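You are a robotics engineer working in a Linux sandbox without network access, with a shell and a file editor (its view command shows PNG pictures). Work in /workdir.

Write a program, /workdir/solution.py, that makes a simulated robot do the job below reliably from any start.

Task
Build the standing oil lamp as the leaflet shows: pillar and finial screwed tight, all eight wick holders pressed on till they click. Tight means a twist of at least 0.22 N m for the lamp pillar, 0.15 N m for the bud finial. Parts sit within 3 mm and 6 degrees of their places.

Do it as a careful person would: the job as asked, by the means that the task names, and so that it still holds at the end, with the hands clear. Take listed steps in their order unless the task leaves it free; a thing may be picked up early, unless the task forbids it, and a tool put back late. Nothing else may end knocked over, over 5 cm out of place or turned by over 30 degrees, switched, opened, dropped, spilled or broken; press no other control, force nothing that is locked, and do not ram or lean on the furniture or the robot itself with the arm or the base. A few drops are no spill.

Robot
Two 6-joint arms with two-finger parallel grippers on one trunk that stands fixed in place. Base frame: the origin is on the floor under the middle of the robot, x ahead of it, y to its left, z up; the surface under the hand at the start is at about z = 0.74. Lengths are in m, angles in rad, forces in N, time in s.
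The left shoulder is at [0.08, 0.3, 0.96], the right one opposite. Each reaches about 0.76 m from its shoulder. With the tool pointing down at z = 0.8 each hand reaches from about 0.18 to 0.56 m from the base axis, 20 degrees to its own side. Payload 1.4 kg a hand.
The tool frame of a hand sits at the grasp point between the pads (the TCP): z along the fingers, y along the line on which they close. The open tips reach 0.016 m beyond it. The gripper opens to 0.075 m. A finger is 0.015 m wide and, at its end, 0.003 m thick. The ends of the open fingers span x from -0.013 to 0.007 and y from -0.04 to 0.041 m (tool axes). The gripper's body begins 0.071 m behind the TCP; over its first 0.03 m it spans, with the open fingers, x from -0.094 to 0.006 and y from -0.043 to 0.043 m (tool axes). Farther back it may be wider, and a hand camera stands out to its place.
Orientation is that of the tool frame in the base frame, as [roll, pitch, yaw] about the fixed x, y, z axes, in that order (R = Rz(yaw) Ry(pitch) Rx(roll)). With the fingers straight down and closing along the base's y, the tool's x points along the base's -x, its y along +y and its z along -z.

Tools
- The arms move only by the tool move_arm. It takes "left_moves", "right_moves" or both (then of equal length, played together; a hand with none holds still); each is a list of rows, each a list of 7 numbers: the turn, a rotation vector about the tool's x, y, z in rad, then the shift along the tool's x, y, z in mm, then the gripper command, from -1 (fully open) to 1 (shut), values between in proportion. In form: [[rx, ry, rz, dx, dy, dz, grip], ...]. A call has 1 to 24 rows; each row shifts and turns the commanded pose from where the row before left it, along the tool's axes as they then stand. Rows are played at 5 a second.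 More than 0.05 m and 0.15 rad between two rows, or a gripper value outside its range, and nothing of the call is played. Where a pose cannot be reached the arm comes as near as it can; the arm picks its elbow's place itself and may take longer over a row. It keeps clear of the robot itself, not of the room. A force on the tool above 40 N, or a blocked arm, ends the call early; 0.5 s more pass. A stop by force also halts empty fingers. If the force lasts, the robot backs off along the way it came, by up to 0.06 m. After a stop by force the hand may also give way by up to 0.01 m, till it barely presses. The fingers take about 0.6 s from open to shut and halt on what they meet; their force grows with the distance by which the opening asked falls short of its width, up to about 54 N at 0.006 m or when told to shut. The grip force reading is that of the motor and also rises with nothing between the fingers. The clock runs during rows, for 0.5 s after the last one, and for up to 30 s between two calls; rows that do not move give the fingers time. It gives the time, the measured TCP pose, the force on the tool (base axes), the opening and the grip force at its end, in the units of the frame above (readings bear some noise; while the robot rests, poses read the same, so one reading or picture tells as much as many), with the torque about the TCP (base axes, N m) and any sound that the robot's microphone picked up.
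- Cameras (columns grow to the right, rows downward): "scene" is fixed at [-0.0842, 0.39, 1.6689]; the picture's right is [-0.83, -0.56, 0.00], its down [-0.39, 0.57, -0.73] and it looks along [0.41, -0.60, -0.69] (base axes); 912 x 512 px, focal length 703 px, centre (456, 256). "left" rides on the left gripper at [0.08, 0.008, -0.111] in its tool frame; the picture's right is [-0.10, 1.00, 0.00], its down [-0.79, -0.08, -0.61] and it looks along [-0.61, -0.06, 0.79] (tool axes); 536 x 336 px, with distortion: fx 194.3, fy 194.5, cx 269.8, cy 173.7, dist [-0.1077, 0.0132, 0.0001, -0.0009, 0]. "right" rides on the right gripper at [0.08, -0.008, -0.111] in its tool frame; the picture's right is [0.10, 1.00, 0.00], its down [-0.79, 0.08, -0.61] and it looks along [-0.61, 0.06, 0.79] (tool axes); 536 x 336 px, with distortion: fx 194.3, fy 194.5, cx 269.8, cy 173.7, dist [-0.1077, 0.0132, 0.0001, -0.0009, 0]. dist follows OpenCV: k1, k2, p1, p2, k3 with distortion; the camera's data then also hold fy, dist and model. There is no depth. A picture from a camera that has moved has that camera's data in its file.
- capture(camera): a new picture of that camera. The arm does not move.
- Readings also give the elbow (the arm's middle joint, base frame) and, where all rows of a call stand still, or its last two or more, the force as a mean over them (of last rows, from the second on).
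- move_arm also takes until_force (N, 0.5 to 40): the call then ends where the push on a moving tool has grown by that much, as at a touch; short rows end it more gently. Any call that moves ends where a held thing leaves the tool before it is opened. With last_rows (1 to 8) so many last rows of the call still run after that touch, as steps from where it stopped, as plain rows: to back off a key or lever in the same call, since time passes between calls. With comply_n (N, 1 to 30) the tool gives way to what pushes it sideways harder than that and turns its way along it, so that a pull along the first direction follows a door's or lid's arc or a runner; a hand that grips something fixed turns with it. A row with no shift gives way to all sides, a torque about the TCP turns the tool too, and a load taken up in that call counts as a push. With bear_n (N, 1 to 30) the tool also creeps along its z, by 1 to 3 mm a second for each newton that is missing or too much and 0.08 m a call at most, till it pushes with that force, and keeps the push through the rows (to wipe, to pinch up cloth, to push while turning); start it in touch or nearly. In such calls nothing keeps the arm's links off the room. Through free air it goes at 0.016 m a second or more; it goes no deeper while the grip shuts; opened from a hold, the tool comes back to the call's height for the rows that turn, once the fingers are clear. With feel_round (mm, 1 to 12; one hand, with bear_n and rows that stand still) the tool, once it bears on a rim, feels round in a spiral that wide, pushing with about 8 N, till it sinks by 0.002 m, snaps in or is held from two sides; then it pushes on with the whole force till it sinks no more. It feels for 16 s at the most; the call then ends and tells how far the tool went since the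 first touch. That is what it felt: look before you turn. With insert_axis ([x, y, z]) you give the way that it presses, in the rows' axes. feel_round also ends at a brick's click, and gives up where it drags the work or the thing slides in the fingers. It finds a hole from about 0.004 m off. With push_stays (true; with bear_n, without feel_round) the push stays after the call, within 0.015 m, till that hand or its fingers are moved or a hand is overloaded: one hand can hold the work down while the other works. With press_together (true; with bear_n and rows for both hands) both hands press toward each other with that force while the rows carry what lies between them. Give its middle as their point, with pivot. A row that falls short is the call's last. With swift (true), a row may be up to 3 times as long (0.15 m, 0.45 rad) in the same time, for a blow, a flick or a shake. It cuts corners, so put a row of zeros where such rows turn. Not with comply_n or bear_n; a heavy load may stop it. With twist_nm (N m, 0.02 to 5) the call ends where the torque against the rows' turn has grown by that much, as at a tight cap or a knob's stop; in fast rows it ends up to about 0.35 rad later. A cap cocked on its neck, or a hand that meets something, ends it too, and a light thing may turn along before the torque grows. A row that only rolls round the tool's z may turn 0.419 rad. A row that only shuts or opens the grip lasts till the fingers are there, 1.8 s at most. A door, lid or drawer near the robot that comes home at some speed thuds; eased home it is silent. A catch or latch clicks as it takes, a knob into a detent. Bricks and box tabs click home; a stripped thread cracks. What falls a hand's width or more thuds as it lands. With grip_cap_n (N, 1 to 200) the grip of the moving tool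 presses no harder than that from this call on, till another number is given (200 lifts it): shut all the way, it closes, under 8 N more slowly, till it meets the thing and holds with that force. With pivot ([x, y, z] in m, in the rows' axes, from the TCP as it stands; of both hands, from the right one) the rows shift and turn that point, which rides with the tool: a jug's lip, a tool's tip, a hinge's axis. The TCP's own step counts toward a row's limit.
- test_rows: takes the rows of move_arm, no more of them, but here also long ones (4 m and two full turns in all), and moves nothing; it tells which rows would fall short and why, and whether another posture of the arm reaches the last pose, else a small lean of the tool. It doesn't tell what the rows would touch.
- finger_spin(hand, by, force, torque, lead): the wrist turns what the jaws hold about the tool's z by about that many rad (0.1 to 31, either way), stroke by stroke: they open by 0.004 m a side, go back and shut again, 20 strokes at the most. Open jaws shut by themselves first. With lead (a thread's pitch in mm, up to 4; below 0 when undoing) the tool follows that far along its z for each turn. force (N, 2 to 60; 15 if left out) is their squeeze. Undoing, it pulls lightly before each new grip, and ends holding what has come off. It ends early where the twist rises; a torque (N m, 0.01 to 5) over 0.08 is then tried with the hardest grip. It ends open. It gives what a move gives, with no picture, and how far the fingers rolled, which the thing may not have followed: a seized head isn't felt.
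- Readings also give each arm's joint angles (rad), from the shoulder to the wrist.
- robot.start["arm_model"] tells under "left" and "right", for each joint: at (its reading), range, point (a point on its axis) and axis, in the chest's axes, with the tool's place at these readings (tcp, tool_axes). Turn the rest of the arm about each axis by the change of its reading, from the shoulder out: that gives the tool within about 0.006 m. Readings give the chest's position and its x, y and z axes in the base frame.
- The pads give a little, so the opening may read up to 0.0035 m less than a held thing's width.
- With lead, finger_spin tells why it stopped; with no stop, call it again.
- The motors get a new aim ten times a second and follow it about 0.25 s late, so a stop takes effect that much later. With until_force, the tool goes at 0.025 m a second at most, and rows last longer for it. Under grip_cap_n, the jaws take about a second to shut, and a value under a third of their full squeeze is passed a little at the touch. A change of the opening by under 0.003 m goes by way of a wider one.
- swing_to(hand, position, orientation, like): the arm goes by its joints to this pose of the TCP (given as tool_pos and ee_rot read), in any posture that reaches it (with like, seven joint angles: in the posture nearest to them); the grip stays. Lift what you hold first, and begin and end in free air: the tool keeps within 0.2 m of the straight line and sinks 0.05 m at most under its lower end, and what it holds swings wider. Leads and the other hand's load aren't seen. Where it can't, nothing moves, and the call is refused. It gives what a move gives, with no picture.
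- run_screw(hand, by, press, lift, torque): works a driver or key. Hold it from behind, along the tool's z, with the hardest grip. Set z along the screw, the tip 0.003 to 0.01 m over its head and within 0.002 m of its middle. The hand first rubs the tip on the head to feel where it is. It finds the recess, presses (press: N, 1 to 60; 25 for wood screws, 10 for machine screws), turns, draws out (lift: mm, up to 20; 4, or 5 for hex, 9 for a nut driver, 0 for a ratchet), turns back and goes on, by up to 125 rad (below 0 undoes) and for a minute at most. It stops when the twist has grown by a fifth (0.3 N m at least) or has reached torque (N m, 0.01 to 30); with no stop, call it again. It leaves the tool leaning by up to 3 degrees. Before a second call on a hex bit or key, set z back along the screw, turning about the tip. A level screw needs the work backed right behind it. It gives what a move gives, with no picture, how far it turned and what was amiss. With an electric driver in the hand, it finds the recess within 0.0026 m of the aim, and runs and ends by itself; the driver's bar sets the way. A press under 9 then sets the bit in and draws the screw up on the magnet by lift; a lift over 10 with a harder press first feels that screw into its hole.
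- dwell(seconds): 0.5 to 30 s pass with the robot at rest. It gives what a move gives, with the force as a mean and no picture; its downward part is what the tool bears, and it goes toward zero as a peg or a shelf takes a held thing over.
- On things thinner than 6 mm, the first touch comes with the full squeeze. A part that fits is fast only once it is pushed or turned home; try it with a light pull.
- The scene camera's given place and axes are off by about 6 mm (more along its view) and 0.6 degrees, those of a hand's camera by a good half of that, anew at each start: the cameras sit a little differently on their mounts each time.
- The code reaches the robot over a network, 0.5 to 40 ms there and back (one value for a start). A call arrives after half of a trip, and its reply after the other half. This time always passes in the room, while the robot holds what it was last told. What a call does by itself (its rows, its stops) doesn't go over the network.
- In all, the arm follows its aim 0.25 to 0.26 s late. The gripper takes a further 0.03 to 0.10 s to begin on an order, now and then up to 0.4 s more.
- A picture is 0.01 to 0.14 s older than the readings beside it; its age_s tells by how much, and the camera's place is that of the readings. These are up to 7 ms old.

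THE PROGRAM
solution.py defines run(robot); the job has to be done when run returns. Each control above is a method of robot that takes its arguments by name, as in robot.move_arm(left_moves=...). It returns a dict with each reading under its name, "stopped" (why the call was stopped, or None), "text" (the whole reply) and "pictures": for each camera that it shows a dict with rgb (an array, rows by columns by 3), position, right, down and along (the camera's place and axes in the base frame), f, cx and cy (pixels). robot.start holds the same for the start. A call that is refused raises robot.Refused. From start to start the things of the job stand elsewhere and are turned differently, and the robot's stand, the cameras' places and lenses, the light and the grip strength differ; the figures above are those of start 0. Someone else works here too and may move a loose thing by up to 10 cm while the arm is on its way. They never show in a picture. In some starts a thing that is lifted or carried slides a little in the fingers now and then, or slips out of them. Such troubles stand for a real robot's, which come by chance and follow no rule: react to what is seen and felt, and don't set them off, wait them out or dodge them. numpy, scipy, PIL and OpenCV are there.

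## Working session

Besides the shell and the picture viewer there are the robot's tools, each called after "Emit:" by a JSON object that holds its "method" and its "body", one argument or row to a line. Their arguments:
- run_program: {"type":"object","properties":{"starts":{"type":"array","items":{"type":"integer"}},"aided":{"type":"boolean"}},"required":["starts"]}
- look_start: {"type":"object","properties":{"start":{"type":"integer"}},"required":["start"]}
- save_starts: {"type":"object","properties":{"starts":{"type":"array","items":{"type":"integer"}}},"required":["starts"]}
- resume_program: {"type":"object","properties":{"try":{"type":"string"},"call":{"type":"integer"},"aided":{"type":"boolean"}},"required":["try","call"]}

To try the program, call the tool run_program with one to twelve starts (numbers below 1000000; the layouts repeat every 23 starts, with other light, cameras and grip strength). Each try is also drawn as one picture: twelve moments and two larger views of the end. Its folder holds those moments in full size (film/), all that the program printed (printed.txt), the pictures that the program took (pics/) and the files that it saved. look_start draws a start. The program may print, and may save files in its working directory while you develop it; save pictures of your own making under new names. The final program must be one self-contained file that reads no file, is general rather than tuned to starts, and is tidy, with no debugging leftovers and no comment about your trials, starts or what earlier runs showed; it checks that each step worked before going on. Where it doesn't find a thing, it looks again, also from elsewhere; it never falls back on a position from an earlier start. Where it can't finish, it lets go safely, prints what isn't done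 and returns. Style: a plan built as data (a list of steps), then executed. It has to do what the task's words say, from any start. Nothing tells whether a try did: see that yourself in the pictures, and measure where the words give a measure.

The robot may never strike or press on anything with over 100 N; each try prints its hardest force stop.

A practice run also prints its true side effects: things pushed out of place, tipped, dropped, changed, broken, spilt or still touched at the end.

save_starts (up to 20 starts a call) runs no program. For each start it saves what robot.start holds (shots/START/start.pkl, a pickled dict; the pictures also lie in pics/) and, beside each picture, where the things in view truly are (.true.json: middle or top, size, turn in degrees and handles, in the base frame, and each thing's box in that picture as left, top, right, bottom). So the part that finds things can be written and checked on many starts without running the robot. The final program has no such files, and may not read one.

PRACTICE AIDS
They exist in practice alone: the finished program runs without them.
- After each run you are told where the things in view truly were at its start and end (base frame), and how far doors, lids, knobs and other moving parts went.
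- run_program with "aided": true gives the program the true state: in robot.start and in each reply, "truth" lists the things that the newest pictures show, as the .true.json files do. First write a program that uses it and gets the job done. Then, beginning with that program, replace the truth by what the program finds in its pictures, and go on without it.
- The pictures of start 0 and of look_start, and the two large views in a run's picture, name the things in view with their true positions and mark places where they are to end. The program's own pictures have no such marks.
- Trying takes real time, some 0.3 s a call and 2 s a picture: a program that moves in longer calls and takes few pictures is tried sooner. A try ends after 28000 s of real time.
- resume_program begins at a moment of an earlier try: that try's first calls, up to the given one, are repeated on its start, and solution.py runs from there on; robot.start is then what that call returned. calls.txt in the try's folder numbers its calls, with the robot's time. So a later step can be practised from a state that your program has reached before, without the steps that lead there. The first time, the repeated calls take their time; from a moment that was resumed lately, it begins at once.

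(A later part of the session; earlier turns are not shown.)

```bash
cd /workdir; cat src/e_bench.py src/f_find.py
```

```text
from d_hand import *


# ---------------------------------------------------------------- the table, the leaflet and the board

class Plan:
    """Maps of the work area as seen from straight above."""

    CELL, ORIGIN, SHAPE = 2 * MM, np.array([0.05, -1.05]), (470, 950)

    @classmethod
    def points(cls, cells, height=0.0):
        xy = cls.ORIGIN + np.asarray(cells) * cls.CELL
        return np.concatenate([xy, np.full(xy.shape[:-1] + (1,), TABLE_Z + height)], -1)

    @classmethod
    def everywhere(cls):
        return cls.points(np.moveaxis(np.indices(cls.SHAPE), 0, -1))

    @classmethod
    def votes(cls, views, masks, height):
        """For each kind of mask, how many views show it at each place of this height. Near views count more."""
        coarse, total = cls.points(np.moveaxis(np.mgrid[2:cls.SHAPE[0]:5, 2:cls.SHAPE[1]:5], 0, -1), height), 0
        for view, kinds in zip(views, masks):
            pixels, weight = (cv2.resize(np.float32(values), cls.SHAPE[::-1])
                              for values in (view.project(coarse), (0.3 / length(coarse - view.eye)) ** 2))
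            total = total + cv2.remap(np.float32(np.dstack(kinds)), pixels, None, cv2.INTER_LINEAR) * weight[..., None]
        return np.moveaxis(total, 2, 0)

    @classmethod
    def lay(cls, score, size):
        """The pose of the rectangle of this size that covers the highest score. Its x points away from the robot."""
        side = max(cls.SHAPE)

        def best(angle):
            axes = turns(2, angle)[:2, :2]
            start = np.array(cls.SHAPE) / 2 - axes @ (side / 2, side / 2)
            turned = cv2.warpAffine(score, np.c_[axes[::-1, ::-1], start[::-1]], (side, side),
                                    flags=cv2.INTER_LINEAR | cv2.WARP_INVERSE_MAP)
            means = cv2.blur(turned, tuple(np.int32(np.array(size[::-1]) / cls.CELL) // 2 * 2 + 1))
            return means.max(), angle, cls.points(start + axes @ np.unravel_index(means.argmax(), means.shape))

        angle = max(map(best, np.arange(-90, 90, 4) * DEG))[1]
        _, angle, middle = max(map(best, angle + np.arange(-3, 3.1, 0.5) * DEG))
        return pose(middle, rot(UP * (angle + np.pi * (along(angle) @ middle < 0))))


def rectangle(size, height=0.0):
    return np.c_[np.array([(-1, -1), (1, -1), (1, 1), (-1, 1)]) * size / 2, np.full(4, height)]


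def inset(frame, size, points):
    """How far points lie within a rectangle."""
    return (np.array(size) / 2 - abs(apply(inverse(frame), points)[..., :2])).min(-1)


def sheet(origin, first, second, cell):
    a, b = grid(*(np.linspace(0, 1, int(length(side) / cell) + 2) for side in (first, second)))
    return np.array(origin) + np.outer(a, first) + np.outer(b, second)


class Bench:
    """What stays where it is: the table with the wall behind it, the leaflet on its stand, and the board."""

    BOARD, BOARD_HEIGHT = (0.086, 0.18), 0.012
    STAND, LEAFLET = (0.2, 0.42), np.array([0.08, 0.0, 0.287])

    def __init__(self, views):
        masks = [(view.table, view.warm, view.pale) for view in views]
        table, warm, pale = Plan.votes(views, masks, 0.0)
        total = table + warm + pale + 0.1
        labels = ndimage.label(grown(table / total > 0.6, -3))[0]
        top = grown(labels == np.bincount(labels[labels > 0]).argmax(), 3)
        middle, self.size, angle = cv2.minAreaRect(np.float32(Plan.points(np.argwhere(top))[:, :2]))
        self.table = pose((*middle, TABLE_Z), rot(UP * angle * DEG))
        within = inset(self.table, self.size, Plan.everywhere()) > 0
        self.stand = Plan.lay(np.float32((pale - table) / total * within), self.STAND)
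        slices = [(table, warm, pale), Plan.votes(views, masks, self.BOARD_HEIGHT)]
        solid = np.min([(warm - 3 * table) / (warm + 3 * table + pale + 0.1) for table, warm, pale in slices], 0)
        self.board = Plan.lay(blur(np.float32(solid * within), 2), self.BOARD)
        (depth, width), (short, long) = self.STAND, self.BOARD
        corner, across = np.array([-depth / 2, -width / 2 - 0.005, 0]), np.array([0, width + 0.01, 0])
        edge = corner + [(0, 0, 0), self.LEAFLET, (depth, 0, 0)]
        self.faces = [apply(self.stand, face) for face in (
            edge, edge + across, np.vstack([edge[:2], edge[1::-1] + across]))]
        back = apply(inverse(self.stand) @ self.table, rectangle(self.size))[:, 0].max()
        self.points = np.vstack([
            apply(self.stand, sheet(corner, across, self.LEAFLET, 0.012)),
            apply(self.stand, sheet(corner, across, (back + depth / 2, 0, 0), 0.03)),
            apply(self.stand, sheet((back + 0.01, -0.8, 0), (0, 1.6, 0), (0, 0, 0.6), 0.03)),
            apply(self.board, sheet((-short / 2, -long / 2, self.BOARD_HEIGHT), (short, 0, 0), (0, long, 0), 0.005))])

    def floor(self, point):
        """The point of the table or the board under a point."""
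        return np.r_[point[:2], TABLE_Z + self.BOARD_HEIGHT * (inset(self.board, self.BOARD, point) > 0)]

    def open_top(self, points):
        """How far points lie from the table's edges and from the leaflet's stand."""
        return np.minimum(inset(self.table, self.size, points), -inset(self.stand, self.STAND, points))

    def evidence(self, view):
        """For each pixel: 1 where a part is, -1 where none is, 0 where the picture does not tell.

        The first layer speaks of places lower than the board's top, which it may hide; the second of all above.
        """
        result = np.float32(view.warm | ~grown(grown(~view.table & ~view.warm & ~view.pale, -4), 8))
        beyond = ~view.region(apply(self.table, rectangle(self.size)))
        for face in self.faces:
            beyond |= view.region(face)
        result[grown(beyond, 2)] = 0
        shades = edge_image(view)
        contrast = length(shades - np.median(shades[view.table], 0)) if view.table.any() else 0 * result
        halo = grown(view.table, 2) & (contrast < 0.45 * cv2.dilate(contrast, np.ones((5, 5))))
        result[view.table | halo] = -1
        top, bottom = (view.region(apply(self.board, rectangle(self.BOARD, z))) for z in (self.BOARD_HEIGHT, 0))
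        result[grown(top | bottom, 2) & (result > 0)] = 0
        low, wood = result.copy(), grown(top & (view.warm | view.pale), -2)
        if wood.sum() > 100:
            weight, shades = np.float32(wood), np.log(blur(view.rgb, 0.6) + 6)
            for _ in range(3):
                usual = blur(shades * weight[..., None], 10) / (blur(weight, 10)[..., None] + 1e-6)
                odd = (abs(shades - usual).max(-1) > 0.16) & wood
                weight = np.float32(wood & ~odd) + 0.01 * wood
            result[wood] = np.where(grown(grown(odd, 2), -2), 1, -1)[wood]
        return np.dstack([low, result])
from e_bench import *
from scipy.optimize import linear_sum_assignment


# ---------------------------------------------------------------- finding the parts

class Finder:
    """Explains what several views show of brass by the silhouettes of parts."""

    def __init__(self, bench, views):
        self.bench, self.views = bench, views
        self.evidence = [bench.evidence(view) for view in views]

    def explain(self, thing):
        """Take a known thing out of the evidence."""
        for view, evidence in zip(self.views, self.evidence):
            if view.inside(view.project(thing.points)).any():
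                covered = thing.shape.paint(view, thing.frame, np.zeros(2), view.table.shape[::-1])
                evidence[grown(covered, 2)[..., None] & (evidence > 0)] = 0

    def spots(self):
        """Middles and radii of the lumps that no view sees through, the widest first."""
        places, found = Plan.everywhere(), []
        on_board = inset(self.bench.board, Bench.BOARD, places)
        for layer, (floor, where) in enumerate([(0.0, on_board < 0), (Bench.BOARD_HEIGHT, on_board > -0.004)]):
            masks = [(evidence[..., layer] > 0, evidence[..., layer] < 0) for evidence in self.evidence]
            full, empty = Plan.votes(self.views, masks, floor + 0.009)
            solid = (full > 2.5 * empty + 0.5) & where & (self.bench.open_top(places) > -0.02)
            depth = blur(np.float32(ndimage.distance_transform_edt(solid)), 1) * Plan.CELL
            for cell in np.argwhere((depth == ndimage.maximum_filter(depth, 7)) & (depth > 3.2 * MM)):
                found.append((depth[tuple(cell)], Plan.points(cell, floor)))
        return sorted(found, key=lambda spot: -spot[0])

    def best_views(self, point, count=8):
        told = [np.mean(abs(sample(evidence, view.project(point + grid_of(0.012, 0.006))))) / length(view.eye - point)
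                for view, evidence in zip(self.views, self.evidence)]
        return [k for k in np.argsort(told)[::-1][:count] if told[k] > 0]

    def score(self, shape, frame, chosen, shifts=np.zeros((1, 3))):
        """For shifts of a part: the area that it explains less what it wrongly covers, and that as a share."""
        points = apply(frame, shape.skin)
        middle, cell = points.mean(0), max(shape.radius / 6, 2.5 * MM)
        gain, told, total = np.zeros(len(shifts)), np.zeros(len(shifts)), 1e-9
        for k in chosen:
            view = self.views[k]
            distance = length(middle - view.eye)
            across = (points - view.eye) @ np.linalg.svd((middle - view.eye)[None])[2][1:].T
            across *= (distance / length(points - view.eye))[:, None]
            kept = np.unique(np.floor(across / cell) @ (1, 4096), return_index=True)[1]
            moves = view.project(middle + shifts) - view.project(middle)
            values = sample(self.evidence[k], view.project(points[kept]) + moves[:, None])
            values = np.where(points[kept, 2] < TABLE_Z + Bench.BOARD_HEIGHT, values[..., 0], values[..., 1])
            gain += np.sum(values, 1) * cell ** 2 / distance
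            told += np.sum(abs(values), 1) * cell ** 2 / distance
            total += len(kept) * cell ** 2 / distance
        return gain, gain / np.maximum(told, 0.4 * total)

    def match(self, shape, frames, chosen, reach):
        """The best of some poses, each shifted over the table: its gain, its share and the pose."""
        def best(frame, reach, step):
            shifts = grid_of(reach, step)
            gain, share = self.score(shape, frame, chosen, shifts)
            return gain.max(), share[gain.argmax()], shifted(frame, shifts[gain.argmax()])

        frame = max((best(frame, reach, reach / 3) for frame in frames), key=lambda found: found[0])[2]
        return best(frame, reach / 3, reach / 12)

    def guesses(self, radius, point):
        """Every part, in every rest, that may make a lump of this radius here. The best comes first."""
        chosen, found = self.best_views(point + 0.01 * UP), []
        for shape in SHAPES if chosen else ():
            if not 0.45 * shape.radius - 2 * MM < radius < shape.radius + 0.012:
                continue
            for rest in shape.rests():
                period = 360 // shape.beaks if shape.beaks else 1 if abs(rest[2, 2]) > 0.99 else 360
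                frames = shifted(turns(2, np.arange(0, period, min(period / 10, 20)) * DEG)[:period] @ rest, point)
                gain, share, frame = self.match(shape, frames, chosen, 0.009)
                found.append((gain * max(share, 0) * (1 if rest[2, 2] > 0.99 else 0.75), share, frame, shape))
        return sorted(found, key=lambda guess: -guess[0])

    def shows(self, thing):
        """From 1, where the views show the thing in its place, to -1, where they show that place empty."""
        return self.score(thing.shape, thing.frame, self.best_views(thing.middle))[1][0]

    def find(self, wanted):
        """Things of the wanted shapes as far as they are seen, and whatever else stands about."""
        lumps = []
        for _ in range(2):
            for radius, point in self.spots():
                guesses = [guess for guess in self.guesses(radius, point) if guess[1] > 0.1]
                if guesses and guesses[0][1] > 0.4:
                    lumps.append(guesses)
                    self.explain(Thing(guesses[0][3], guesses[0][2]))
        choice = [[next((guess for guess in lump if guess[3] is shape), None) for shape in wanted] for lump in lumps]
        worth = np.array([[guess[0] / lump[0][0] * lump[0][1] if guess else 0 for guess in row]
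                          for lump, row in zip(lumps, choice)]).reshape(len(lumps), len(wanted))
        taken = {i: choice[i][j] for i, j in zip(*linear_sum_assignment(-worth)) if worth[i, j] > 0.25}
        return ([Thing(guess[3], guess[2]) for guess in taken.values()],
                [Thing(lump[0][3], lump[0][2]) for i, lump in enumerate(lumps) if i not in taken])


def grid_of(reach, step):
    """Level shifts in a square."""
    steps = np.arange(-reach, reach + step / 2, step)
    return np.column_stack(grid(steps, steps, [0.0]))


def hand_pixels(view):
    """Where the hand shows in its own camera's picture."""
    if not hasattr(view, "hand"):
        fingers = [(block + (0, view.gap / 2, 0)) * (1, side, 1) for block in FINGER.blocks for side in (1, -1)]
        region = np.zeros(view.table.shape, np.uint8)
        for block in fingers + PALM.blocks[:1]:
            cv2.fillConvexPoly(region, cv2.convexHull(np.int32(view.project(apply(view.tool, block)))), 1)
        view.hand = np.float32(grown(region, 4) & ~view.table & ~view.warm & ~view.pale)
    return view.hand


def depth_image(view, things):
    """How far off the nearest of some things is at each pixel."""
    points = np.vstack([thing.points for thing in things] + [np.zeros((0, 3))])
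    pixels, depth = view.project(points), np.full(view.table.shape, 9, np.float32)
    seen = view.inside(pixels, 0)
    np.minimum.at(depth, tuple(np.int32(pixels[seen] + 0.5).T[::-1]), length(points[seen] - view.eye))
    return cv2.erode(depth, np.ones((7, 7)))


def fit(things, views, spread, others=(), turns_to_try=(0.0,), reaches=(4, 3, 2, 2)):
    """Move things as one till their outlines lie on the edges in the views. Returns the share of outline found.

    spread is how far off they may be: in lean, yaw, level position and height. Other things may hide them.
    """
    lean, yaw, level, height = np.maximum(spread, 1e-7)
    spread, pivot = np.array([lean, lean, yaw, level, level, height]), things[0].middle
    sights = [(view, thing, depth_image(view, [other for other in (*things, *others) if other is not thing]))
              for view in views for thing in things]

    def step(motion, total, reach):
        normal, pull, hits, count = np.diag(spread ** -2.0), -total / spread ** 2, 0.0, 20.0
        for view, thing, depth in sights:
            local, normals, spans = thing.shape.outline(view, motion @ thing.frame)
            if len(local) < 5:
                continue
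            points = apply(motion @ thing.frame, local)
            pixels = view.project(points)
            spans = spans * (sample(hand_pixels(view), pixels - 2 * normals) < 0.5) * (
                sample(depth, pixels) > length(points - view.eye) - 0.007)
            offset, clear = find_edges(view, pixels, normals, reach)
            gain = np.stack([np.sum((view.project(points + 1e-4 * axis) - pixels) * normals, 1)
                             for axis in np.eye(3)], 1) / 1e-4
            rows = np.c_[np.cross(points - apply(motion, pivot), gain), gain]
            weight = spans * clear / (1 + (offset / (0.35 * reach)) ** 2) ** 2
            normal += (rows.T * weight) @ rows
            pull += (rows.T * weight) @ offset
            hits, count = hits + np.sum(spans * clear * (abs(offset) < 1)), count + spans.sum()
        change = np.linalg.solve(normal, pull)
        return shifted(turn_about(apply(motion, pivot), change[:3]) @ motion, change[3:]), total + change, hits / count

    def settle(state, reaches):
        for reach in reaches:
            state = step(*state[:2], reach)
        return state

    tries = [settle((turn_about(pivot, UP * turn), np.zeros(6)), reaches[:-2]) for turn in turns_to_try]
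    motion, _, share = settle(max(tries, key=lambda state: state[2]), reaches[-2:])
    for thing in things:
        thing.frame = motion @ thing.frame
    return share
```

```bash
cd /workdir; cat src/g_plan.py src/h_scene.py; cat dev/t14.py; cat dev/cal.py dev/feas.py
```

```text
from f_find import *
from scipy.sparse.csgraph import dijkstra


# ---------------------------------------------------------------- choosing grasps and ways

class Space:
    """What one arm can do among given obstacles, with a given opening and load."""

    FREE = 0.02

    def __init__(self, model, points, gap, load=None):
        self.model, self.points, self.gap, self.load = model, points, gap, load

    def room(self, q):
        room = np.where(self.model.margin(q) > DEG, own_clearance(self.model, q, self.gap), -1.0)
        free = room > -0.01
        room[free] = np.minimum(room[free], clearance(self.model, q[free], self.gap, self.points, self.load))
        return room

    def room_at(self, tools):
        q, margin = self.model.postures(tools)
        return np.where(margin > DEG, self.room(q), -1.0)

    def cost(self, tools, lifts, close=np.zeros((0, 3))):
        """How awkward tool poses are, with the lifts from them; inf where they cannot be done.

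        The points in close are known better than the rest and may be passed more closely.
        """
        flat = tools.reshape(-1, 4, 4)
        postures = [self.model.postures(raised(flat, lift)) for lift in lifts]
        margin = np.min([margin for _, margin in postures], 0)
        cost = np.where(margin > 1.5 * DEG, 3 * np.exp(-np.maximum(margin, 0) / (6 * DEG)), np.inf)
        checks = [(lambda q: own_clearance(self.model, q, self.gap), 2 * MM, 2 * MM),
                  (lambda q: clearance(self.model, q, self.gap, close), 0.3 * MM, 1.5 * MM),
                  (lambda q: clearance(self.model, q, self.gap, self.points), 1 * MM, 4 * MM)]
        for check, least, scale in checks:
            room = np.full(len(flat), np.inf)
            for q, _ in postures:
                alive = np.isfinite(cost) & (room > least)
                room[alive] = np.minimum(room[alive], check(q[alive]))
            cost += np.where(room > least, 4 * np.exp((least - np.maximum(room, least)) / scale), np.inf)
        return cost.reshape(tools.shape[:-2])

    def way_out(self, tool):
        """The end of the best straight way from a pose into free air."""
        distances, back = np.arange(0, 0.16, 0.008), -tool[:3, 2]
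        if self.room_at(tool[None])[0] >= self.FREE:
            return tool
        inward, ends = unit((self.model.base - tool[:3, 3]) * (1, 1, 0)), []
        for way in (UP + back, UP, back, UP + inward, 0.3 * UP + inward):
            line = shifted(np.tile(tool, (len(distances), 1, 1)), np.outer(distances, unit(way)))
            room = self.room_at(line)
            worst = np.minimum.accumulate(np.minimum(room, 0.005))
            worth = np.minimum(room, self.FREE + 0.002) - 0.04 * distances + 6 * (worst - worst[0])
            ends.append((worth.max(), line[worth.argmax()]))
        return max(ends, key=lambda end: end[0])[1]

    def line(self, first, last, step):
        """Postures between two, so that no corner of the hand goes further than a step."""
        corners = apply_each(self.model.forward(np.linspace(first, last, 4))[0], hand_corners(self.gap))
        return np.linspace(first, last, int(length(np.diff(corners, axis=0)).sum(0).max() / step) + 2)

    def route(self, start, goal):
        """The postures at the corners of a free way, and the least room on it. None if there is no way."""
        tools = self.model.tools(np.linspace(start, goal, 5))[0]
        index, inward, up = grid(range(5), (0, 0.05, 0.12, 0.2, 0.3), (0, 0.04, 0.09, 0.15, 0.24))
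        shifts = unit((self.model.base - tools[index, :3, 3]) * (1, 1, 0)) * inward[:, None] + np.outer(up, UP)
        vias, margin = self.model.postures(shifted(tools[index], shifts))
        vias, ends = vias[margin > 3 * DEG], np.array([start, goal])
        room = self.room(np.vstack([ends, vias]))
        for wanted in (self.FREE - 0.003, 0.009, 0.004):
            usable = np.r_[True, True, room[2:] > wanted + 0.003]
            nodes, needs = np.vstack([ends, vias])[usable], np.minimum(room[usable] - 0.001, wanted)
            places = self.model.forward(nodes)[0][:, :3, 3]
            costs = length(places[:, None] - places) + 0.05 * length(nodes[:, None] - nodes) + 0.03
            checked = {}
            while len(checked) < 250:
                total, before = dijkstra(costs, indices=0, return_predecessors=True)
                if not np.isfinite(total[1]):
                    break
                path = [1]
                while path[0]:
                    path.insert(0, before[path[0]])
                for a, b in zip(path, path[1:]):
                    if (a, b) not in checked:
                        checked[a, b] = self.room(self.line(nodes[a], nodes[b], 0.012)).min()
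                    if checked[a, b] < min(needs[a], needs[b]):
                        costs[a, b] = costs[b, a] = np.inf
                        break
                else:
                    return nodes[path], [checked[edge] for edge in zip(path, path[1:])]
        return None


class Grasps:
    """The ways to hold a part: tool poses in its frame, by kind (rows) and by turn about its axis (columns)."""

    SPINS = np.arange(0, 360, 12) * DEG

    def __init__(self, shape, upright=True):
        height, self.width = shape.grip_height, shape.grip_width
        if upright:
            heights = (height, 0.09, 0.112) if shape is PILLAR else (height,)
            firm = grid(heights, np.arange(-25, 81, 5), [0.009])
            stretched = grid(heights[-1] + np.array([0.004, 0.008]), np.arange(48, 63, 2), (0.009, 0.012))
            self.height, tilt, depth = np.hstack([firm, stretched])
            self.firm = np.arange(len(tilt)) < len(firm[0])
            self.cost = ((tilt - 20) / 40) ** 2 + 20 * (self.height - height) + 3 * ~self.firm + 200 * (depth - 0.009)
        else:
            height, self.width = (0.021, 0.0236) if shape is PILLAR else (min(height, shape.height / 2), self.width)
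            self.height, tilt, depth = grid([height], np.arange(-180, 180, 5), (0.009, 0.012, 0.0145))
            self.firm, self.cost = np.zeros(len(tilt), bool), 200 * (depth - 0.009)
        self.tilt = tilt * DEG
        kinds = tool_turns(0 * tilt, self.tilt)
        self.kinds = shifted(kinds, np.outer(self.height, UP) - kinds[:, :3, 2] * depth[:, None])
        lean = (tilt - np.clip(tilt, -25, 45)) * DEG * (not upright)
        self.leans = shifted(turns(1, lean), np.outer(abs(np.sin(lean)) * shape.base_radius, UP))
        tips_at = np.arctan2(shape.base_radius, 0.4 * min(shape.height, 0.07))
        self.lean_cost = np.where(abs(lean) < 0.8 * tips_at, 5 * (lean / tips_at) ** 2, np.inf)

    def tools(self, frame, leaning=False):
        """Tool poses on a part at a pose. Leaning, a part that lay is set down on its rim as nearly upright as may be."""
        return frame @ turns(2, self.SPINS) @ (self.leans @ self.kinds if leaning else self.kinds)[:, None]
from g_plan import *


# ---------------------------------------------------------------- keeping track of the work

class Scene:
    """The hands, the bench and the parts, as last seen."""

    PARKED = np.array([-50, -25, 115, 70, 90, 0]) * DEG
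    # bearing toward the other arm, reach, height, yaw and tilt of the tool
    TOUR = np.array([(-10, 0.22, 0.98, 50, 5), (-45, 0.24, 0.99, 20, 22), (-35, 0.26, 0.93, -35, 8),
                     (-15, 0.29, 1.02, 0, 30), (0, 0.29, 0.93, -55, 12), (15, 0.22, 0.99, -20, 18),
                     (25, 0.32, 0.95, 40, 25), (50, 0.33, 0.98, 0, 32), (42, 0.30, 1.0, -45, 20),
                     (30, 0.30, 0.93, 0, -8)])

    def __init__(self, robot):
        self.hands = [Hand(robot, side) for side in ("right", "left")]
        self.map, self.bench, self.tours = TableMap(), None, 0
        self.lamp, self.loose, self.strays = [], [], []
        self.unused = [*SHAPES, *[HOLDER] * 7]

    def others(self, *without):
        return [thing for thing in self.lamp + self.loose + self.strays if thing not in without]

    def space(self, hand, gap=None, without=()):
        """The room that a hand has while the other one is parked."""
        other = self.hands[self.hands[0] is hand].model
        tool, skeleton = other.tools(self.PARKED)
        limbs = np.linspace(np.vstack([other.base - 0.08 * UP, skeleton[:-1]]), skeleton, 8).reshape(-1, 1, 3)
        clouds = [apply(tool, hand_corners(Hand.OPEN)), (limbs + grid_of(0.04, 0.04)).reshape(-1, 3)]
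        clouds += [thing.points for thing in self.others(*without)] + ([self.bench.points] if self.bench else [])
        return Space(hand.model, np.vstack(clouds), gap or hand.gap, hand.load)

    def travel(self, hand, tool):
        self.park(self.hands[self.hands[0] is hand])
        hand.travel(self.space(hand), tool)

    def park(self, hand):
        if abs(hand.q - self.PARKED).max() > 8 * DEG:
            hand.travel(self.space(hand), hand.model.tools(self.PARKED)[0])

    def look(self, hand):
        view = hand.picture()
        if self.bench:
            self.map.register(view)
            hand.slack = view.slack
        if hand.load:
            hand.load.frame = view.tool @ hand.load.in_hand
        return view

    def tour(self):
        """Views of the whole table, each time from somewhat different places."""
        views, change = [], (0, 1, -1)[self.tours % 3] * np.array([8, 0.03, -0.02, 10, 4])
        bearing, reach, height, yaw, tilt = (self.TOUR + change).T
        self.tours += 1
        for hand in self.hands:
            model = hand.model
            places = model.base * (1, 1, 0) + apply_each(turns(2, model.mirror * bearing * DEG),
                                                         np.c_[reach, 0 * reach, height][:, None])[:, 0]
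            tools = shifted(tool_turns(model.mirror * (bearing + yaw) * DEG, tilt * DEG), places)
            for tool in tools[self.space(hand, Hand.OPEN).room_at(tools) > Space.FREE]:
                self.travel(hand, tool)
                hand.open_to(Hand.OPEN)
                views.append(self.look(hand))
            self.park(hand)
            views.append(self.look(hand))
        return views

    def survey(self):
        """Find the lamp and all parts that are not yet on it."""
        for hand in self.hands:
            self.park(hand)
        for _ in range(3):
            views = self.tour()
            if not self.bench:
                if self.map.calibrate(views) < 300:
                    continue
                self.bench = Bench(views)
            finder = Finder(self.bench, views)
            if self.lamp:
                self.follow_lamp(finder)
            self.loose, self.strays = finder.find(self.unused)
            if len(self.loose) == len(self.unused):
                break
        if not self.bench:
            raise Trouble("the table cannot be made out")

    def follow_lamp(self, finder):
        chosen = finder.best_views(self.lamp[0].middle)
        for reach in (0.1, 0.03, 0.008):
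            shifts = grid_of(reach, reach / 5)
            gain = sum(finder.score(part.shape, part.frame, chosen, shifts)[0] for part in self.lamp)
            for part in self.lamp:
                part.frame = shifted(part.frame, shifts[gain.argmax()])
        self.fit_lamp([finder.views[k] for k in chosen[:4]], 5 * MM)
        for part in self.lamp:
            finder.explain(part)

    def viewpoints(self, hand, point, radius):
        """Two poses from which a place is seen well, from directions far apart."""
        spin, tilt, distance = grid(np.arange(-90, 91, 15), np.arange(-15, 56, 10), (0.06, 0.1, 0.15, 0.21))
        tools = tool_turns(heading(point - hand.model.base) + spin * DEG, tilt * DEG)
        ahead = np.c_[np.full(len(spin), 0.012 + 0.55 * radius), 0 * spin, distance + 0.3 * radius]
        tools = shifted(tools, point - apply_each(tools, ahead[:, None])[:, 0])
        space = self.space(hand)
        free = hand.model.postures(tools)[1] > 6 * DEG
        free[free] = space.room_at(tools[free]) > Space.FREE + 0.002
        tools = tools[free]
        if not len(tools):
            raise Trouble("no place to look from")
        eyes = (tools @ hand.model.mount)[:, :3, 3]
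        blockers = thin(space.points[length(space.points - point) > radius + 0.012], 0.01)
        cost = length(eyes - point) + 0.2 * (segment_distance(blockers, point, eyes[:, None]).min(1) < 0.012)
        ways = unit(eyes - point)
        apart = np.minimum(np.arccos(np.clip(ways @ ways.T, -1, 1)), 45 * DEG)
        pair = np.unravel_index(np.argmin(cost + cost[:, None] - 0.25 * apart), apart.shape)
        return sorted(tools[list(pair)], key=lambda tool: length(hand.miss(tool) * (0.1, 0.1, 0.1, 1, 1, 1)))

    def examine(self, hand, point, radius):
        views = []
        for tool in self.viewpoints(hand, point, radius):
            self.travel(hand, tool)
            views.append(self.look(hand))
        return views

    def inspect(self, hand, thing):
        """Look closely at a loose thing and at what stands round it. Returns the views."""
        views = self.examine(hand, thing.middle, thing.shape.radius)
        self.fit_loose(thing, views, 5 * MM)
        finder = Finder(self.bench, views)
        near = [other for other in self.others() if length(other.position - thing.position) < 0.15]
        if finder.shows(thing) < 0.4 or min(map(finder.shows, near)) < -0.5:
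            raise Trouble("things are not where they were")
        for other in self.others():
            finder.explain(other)
        if any(radius > 5 * MM and length(point - thing.position) < 0.15 for radius, point in finder.spots()):
            raise Trouble("something stands where nothing stood")
        return views

    def fit_loose(self, thing, views, doubt):
        beaks = thing.shape.beaks
        wide = beaks and doubt > 3 * MM
        spread = (0, 0.1 if beaks or not thing.upright else 0, doubt, 0.5 * MM)
        return fit([thing], views, spread, self.others(thing), np.arange(0, 360 / beaks, 8) * DEG if wide else (0,),
                   (6, 4, 3, 2) if doubt > 3 * MM else (3, 2, 2))

    def fit_held(self, hand, view):
        thing = hand.load
        share = fit([thing], [view], (2 * DEG, 5 * DEG * bool(thing.shape.beaks), MM, MM), reaches=(5, 4, 3, 2, 2))
        thing.in_hand = inverse(view.tool) @ thing.frame
        return share

    def on_dish(self, dish):
        """A dish on the lamp with the holders on it."""
        return [dish] + [part for part in self.lamp if part.shape is HOLDER
                         and abs(part.position[2] - dish.position[2]) < 0.01]

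    def fit_lamp(self, views, doubt=2 * MM, held=()):
        """Refit the lamp's place, and the turn of its top dish."""
        dishes = [part for part in self.lamp if part.shape.beaks]
        others = [*self.loose, *held]
        share = fit(self.lamp, views, (0, 0, doubt, 0), others, reaches=(5, 3, 2, 2))
        if dishes:
            self.fit_dish(dishes[-1], views, others)
        return share

    def fit_dish(self, dish, views, others=()):
        group = self.on_dish(dish)
        others = [*others, *(part for part in self.lamp if part not in group)]
        return fit(group, views, (0, 0.1, 0, 0), others, np.array([0, -5, 5, -10, 10, -16, 16]) * DEG)
import sys,pickle,time; sys.path.insert(0,'/workdir/src'); sys.path.insert(0,'/workdir/dev')
from g_plan import *
from feas import layout,SEAT
st=pickle.load(open('shots/0/start.pkl','rb')); M=[ArmModel(st,k) for k in('right','left')]
def rng(G,c): t=G.tilt[np.isfinite(c).any(1)]/DEG; return '%d..%d/%.1f'%(t.min(),t.max(),c.min()) if len(t) else '-'
for s in map(int,sys.argv[1:]):
    T,f,fix=layout(s); T=[Thing(*x) for x in T]; o=[]; t0=time.time()
    order=list(SEAT); lamp=lambda k:[sh.cloud+f+UP*SEAT[sh]*MM for sh in order[:k]]
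    for x in T:
        if x.shape is FOOT: continue
        k=order.index(x.shape) if x.shape in order else 6
        others=[y.points for y in T if y is not x and y.shape is not FOOT and (order.index(y.shape) if y.shape in order else 6.5)>k]
        if x.shape is HOLDER: others=[y.points for y in T if y.shape in(BALUSTER,THREE_DISH,FINIAL)]
        pts=np.vstack([fix]+lamp(k)+others); G=Grasps(x.shape)
        C=[Space(m,pts,G.width+.01).cost(G.tools(x.frame),(0,.03),x.points) for m in M]
        if min(c.min() for c in C)>3: o.append('%s r%.2f %s'%(x.shape.name[:5],min(length((x.position-m.base)[:2]) for m in M),' '.join(rng(G,c) for c in C)))
        if not np.isfinite(min(c.min() for c in C)):
            m=min(M,key=lambda m:length((x.position-m.base)[:2])); sp=lambda p,own=x.points:rng(G,Space(m,p,G.width+.01).cost(G.tools(x.frame),(0,.03),own))
            o.append('@%s none %s fix %s lamp %s others %s'%(np.round(x.position,3),sp(pts[:1]),sp(fix),sp(np.vstack(lamp(k))),sp(np.vstack(others))))
    print(s,'%.0fs'%(time.time()-t0),' | '.join(o),flush=True)
import sys,pickle,time; sys.path.insert(0,'/workdir/src')
from d_hand import *
np.set_printoptions(precision=2,suppress=True,linewidth=190)
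import os
def load(run):
    st,L,scene,T=pickle.load(open(f'/workdir/runs/{run}/tour.pkl','rb')); M={k:ArmModel(st,k) for k in('right','left')}
    V=[View(p,M[s],r) for s,p,r in L]; f=f'/workdir/runs/{run}/cal.pkl'; table=TableMap()
    if os.path.exists(f):
        E,S=pickle.load(open(f,'rb'))
        for k in M: M[k].errors=E[k]
        for v,s in zip(V,S): v.slack=s; v.place()
    else:
        t=time.time(); n=table.calibrate(V); print(run,n,'%.0fs'%(time.time()-t),[ (k,M[k].errors[:6]/DEG,M[k].errors[18:20]/DEG,M[k].errors[20:]/MM) for k in M],flush=True)
        pickle.dump(({k:M[k].errors for k in M},[v.slack for v in V]),open(f,'wb'))
    return st,M,V,scene,T
def ortho(V,z=TABLE_Z,cell=.002):
    P=np.moveaxis(np.mgrid[.95:.1:-cell,.75:-.95:-cell],0,-1); P=np.dstack([P,np.full(P.shape[:2],z)]); S=[]
    for v in V:
        u=v.project(P); a=sample(v.rgb,u); a[~v.inside(u)|(a.max(-1)<45)|(length(P-v.eye)>.7)]=np.nan; S.append(a)
    import warnings; warnings.simplefilter('ignore')
    return np.nan_to_num(np.nanmedian(S,0)).astype(np.uint8)[...,::-1]
if __name__=='__main__':
    for run in sys.argv[1:]:
        st,M,V,scene,T=load(run); cv2.imwrite(f'/workdir/view/o_{run}.png',ortho(V))
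import sys,pickle,time; sys.path.insert(0,'/workdir/src'); sys.path.insert(0,'/workdir/dev')
from c_room import *
from tab import truth
NAMES={'oil lamp foot':FOOT,'drip plate':DRIP_PLATE,'pot-shaped knop':KNOP,'ribbed ring':RING,'five-beaked oil dish':FIVE_DISH,'lamp baluster':BALUSTER,'three-beaked oil dish':THREE_DISH,'lamp pillar':PILLAR,'bud finial':FINIAL,'wick holder':HOLDER}
SEAT={FOOT:0,DRIP_PLATE:32,KNOP:56,RING:86,PILLAR:104,FIVE_DISH:144,BALUSTER:168,THREE_DISH:200,FINIAL:222}
def layout(s):
    T=[]
    for t in truth(s):
        sh=NAMES[t['name']]; c=np.r_[t['centre'][:2],t['foot_top_z'][0]]; y=(t['yaw']+270)*DEG
        if sh is FIVE_DISH: c=c+along(y)*-.0073
        if sh is THREE_DISH: c=c+along(y)*-.007
        T.append((sh,pose(c,rot([0,0,y]))))
    f=[F for sh,F in T if sh is FOOT][0][:3,3]; a=45*DEG if s in(1,7,9,13,18,19,20) else 0
    R=pose(f,rot([0,0,a])); u,v=grid(np.arange(-.185,.186,.012),np.arange(0,1.01,.04))
    leaf=apply(R,np.c_[.115+.10*v,u,.286*v]); u,v=grid(np.arange(-.042,.043,.006),np.arange(-.09,.091,.006))
    return T,f,np.vstack([leaf,apply(R,np.c_[u-.147,v,0*u+.012])])
def rate(m,tools,lifts,gap,pts):
    Q=[m.postures(raised(tools,l)) for l in lifts]; mg=np.min([x[1] for x in Q],0); room=np.full(len(tools),-1.)
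    ok=mg>3*DEG
    for q,_ in Q:
        if ok.any():
            r=clearance(m,q[ok],gap,pts); room[ok]=np.where(room[ok]<-.5,r,np.minimum(room[ok],r)); ok&=room>.001
    return ok,room,mg
TILTS=np.arange(-25,56,5)
def cands(m,p,h,yaws=np.arange(-110,111,10)):
    t,y=grid(TILTS,yaws); return shifted(tool_turns(heading(p-m.base)+y*DEG,t*DEG)@pose((0,0,-.009)),p+UP*h),t,y
def rng(t): return '%d..%d'%(t.min(),t.max()) if len(t) else '-'
if __name__=='__main__':
  st=pickle.load(open('shots/0/start.pkl','rb')); M={k:ArmModel(st,k) for k in('right','left')}
  for s in map(int,sys.argv[1:]):
    T,f,fix=layout(s); m=min(M.values(),key=lambda m:length((f-m.base)[:2])); o='%d %s r%.2f '%(s,m.side[0],length((f-m.base)[:2])); lamp=[fix,FOOT.cloud+f]
    for sh in (DRIP_PLATE,KNOP,RING,PILLAR,FIVE_DISH,BALUSTER,THREE_DISH,FINIAL):
        p=f+UP*SEAT[sh]*MM; tip=.114 if SEAT[sh]<140 else .232; lift=tip-SEAT[sh]*MM+.008
        C,t,y=cands(m,p,sh.grip_height); ok,room,mg=rate(m,C,(0,lift/2,lift),sh.grip_width+.008,np.vstack(lamp))
        o+='| %s %s '%(sh.name[:4],rng(t[ok])); lamp.append(sh.cloud+p)
        if sh in(PILLAR,FINIAL):
            C,t,y=cands(m,p,.0386 if sh is PILLAR else sh.grip_height,np.arange(-110,111,5)); ok,room,mg=rate(m,C,(0,.006),.042 if sh is PILLAR else .034,np.vstack(lamp))
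            n=ok.reshape(len(TILTS),-1).sum(1); o+='screw %d@%d '%(5*n.max()-5,TILTS[n.argmax()])
        if sh.beaks:
            w=[]
            for k in range(sh.beaks):
                pin=p+sh.pins[k]; C,t,y=cands(m,pin,HOLDER.grip_height); ok,room,mg=rate(m,C,(0,.015,.035),.0137+.006,np.vstack(lamp)); w.append(rng(t[ok])); lamp.append(HOLDER.cloud+pin)
            o+='['+' '.join(w)+']'
    print(o,flush=True)
```

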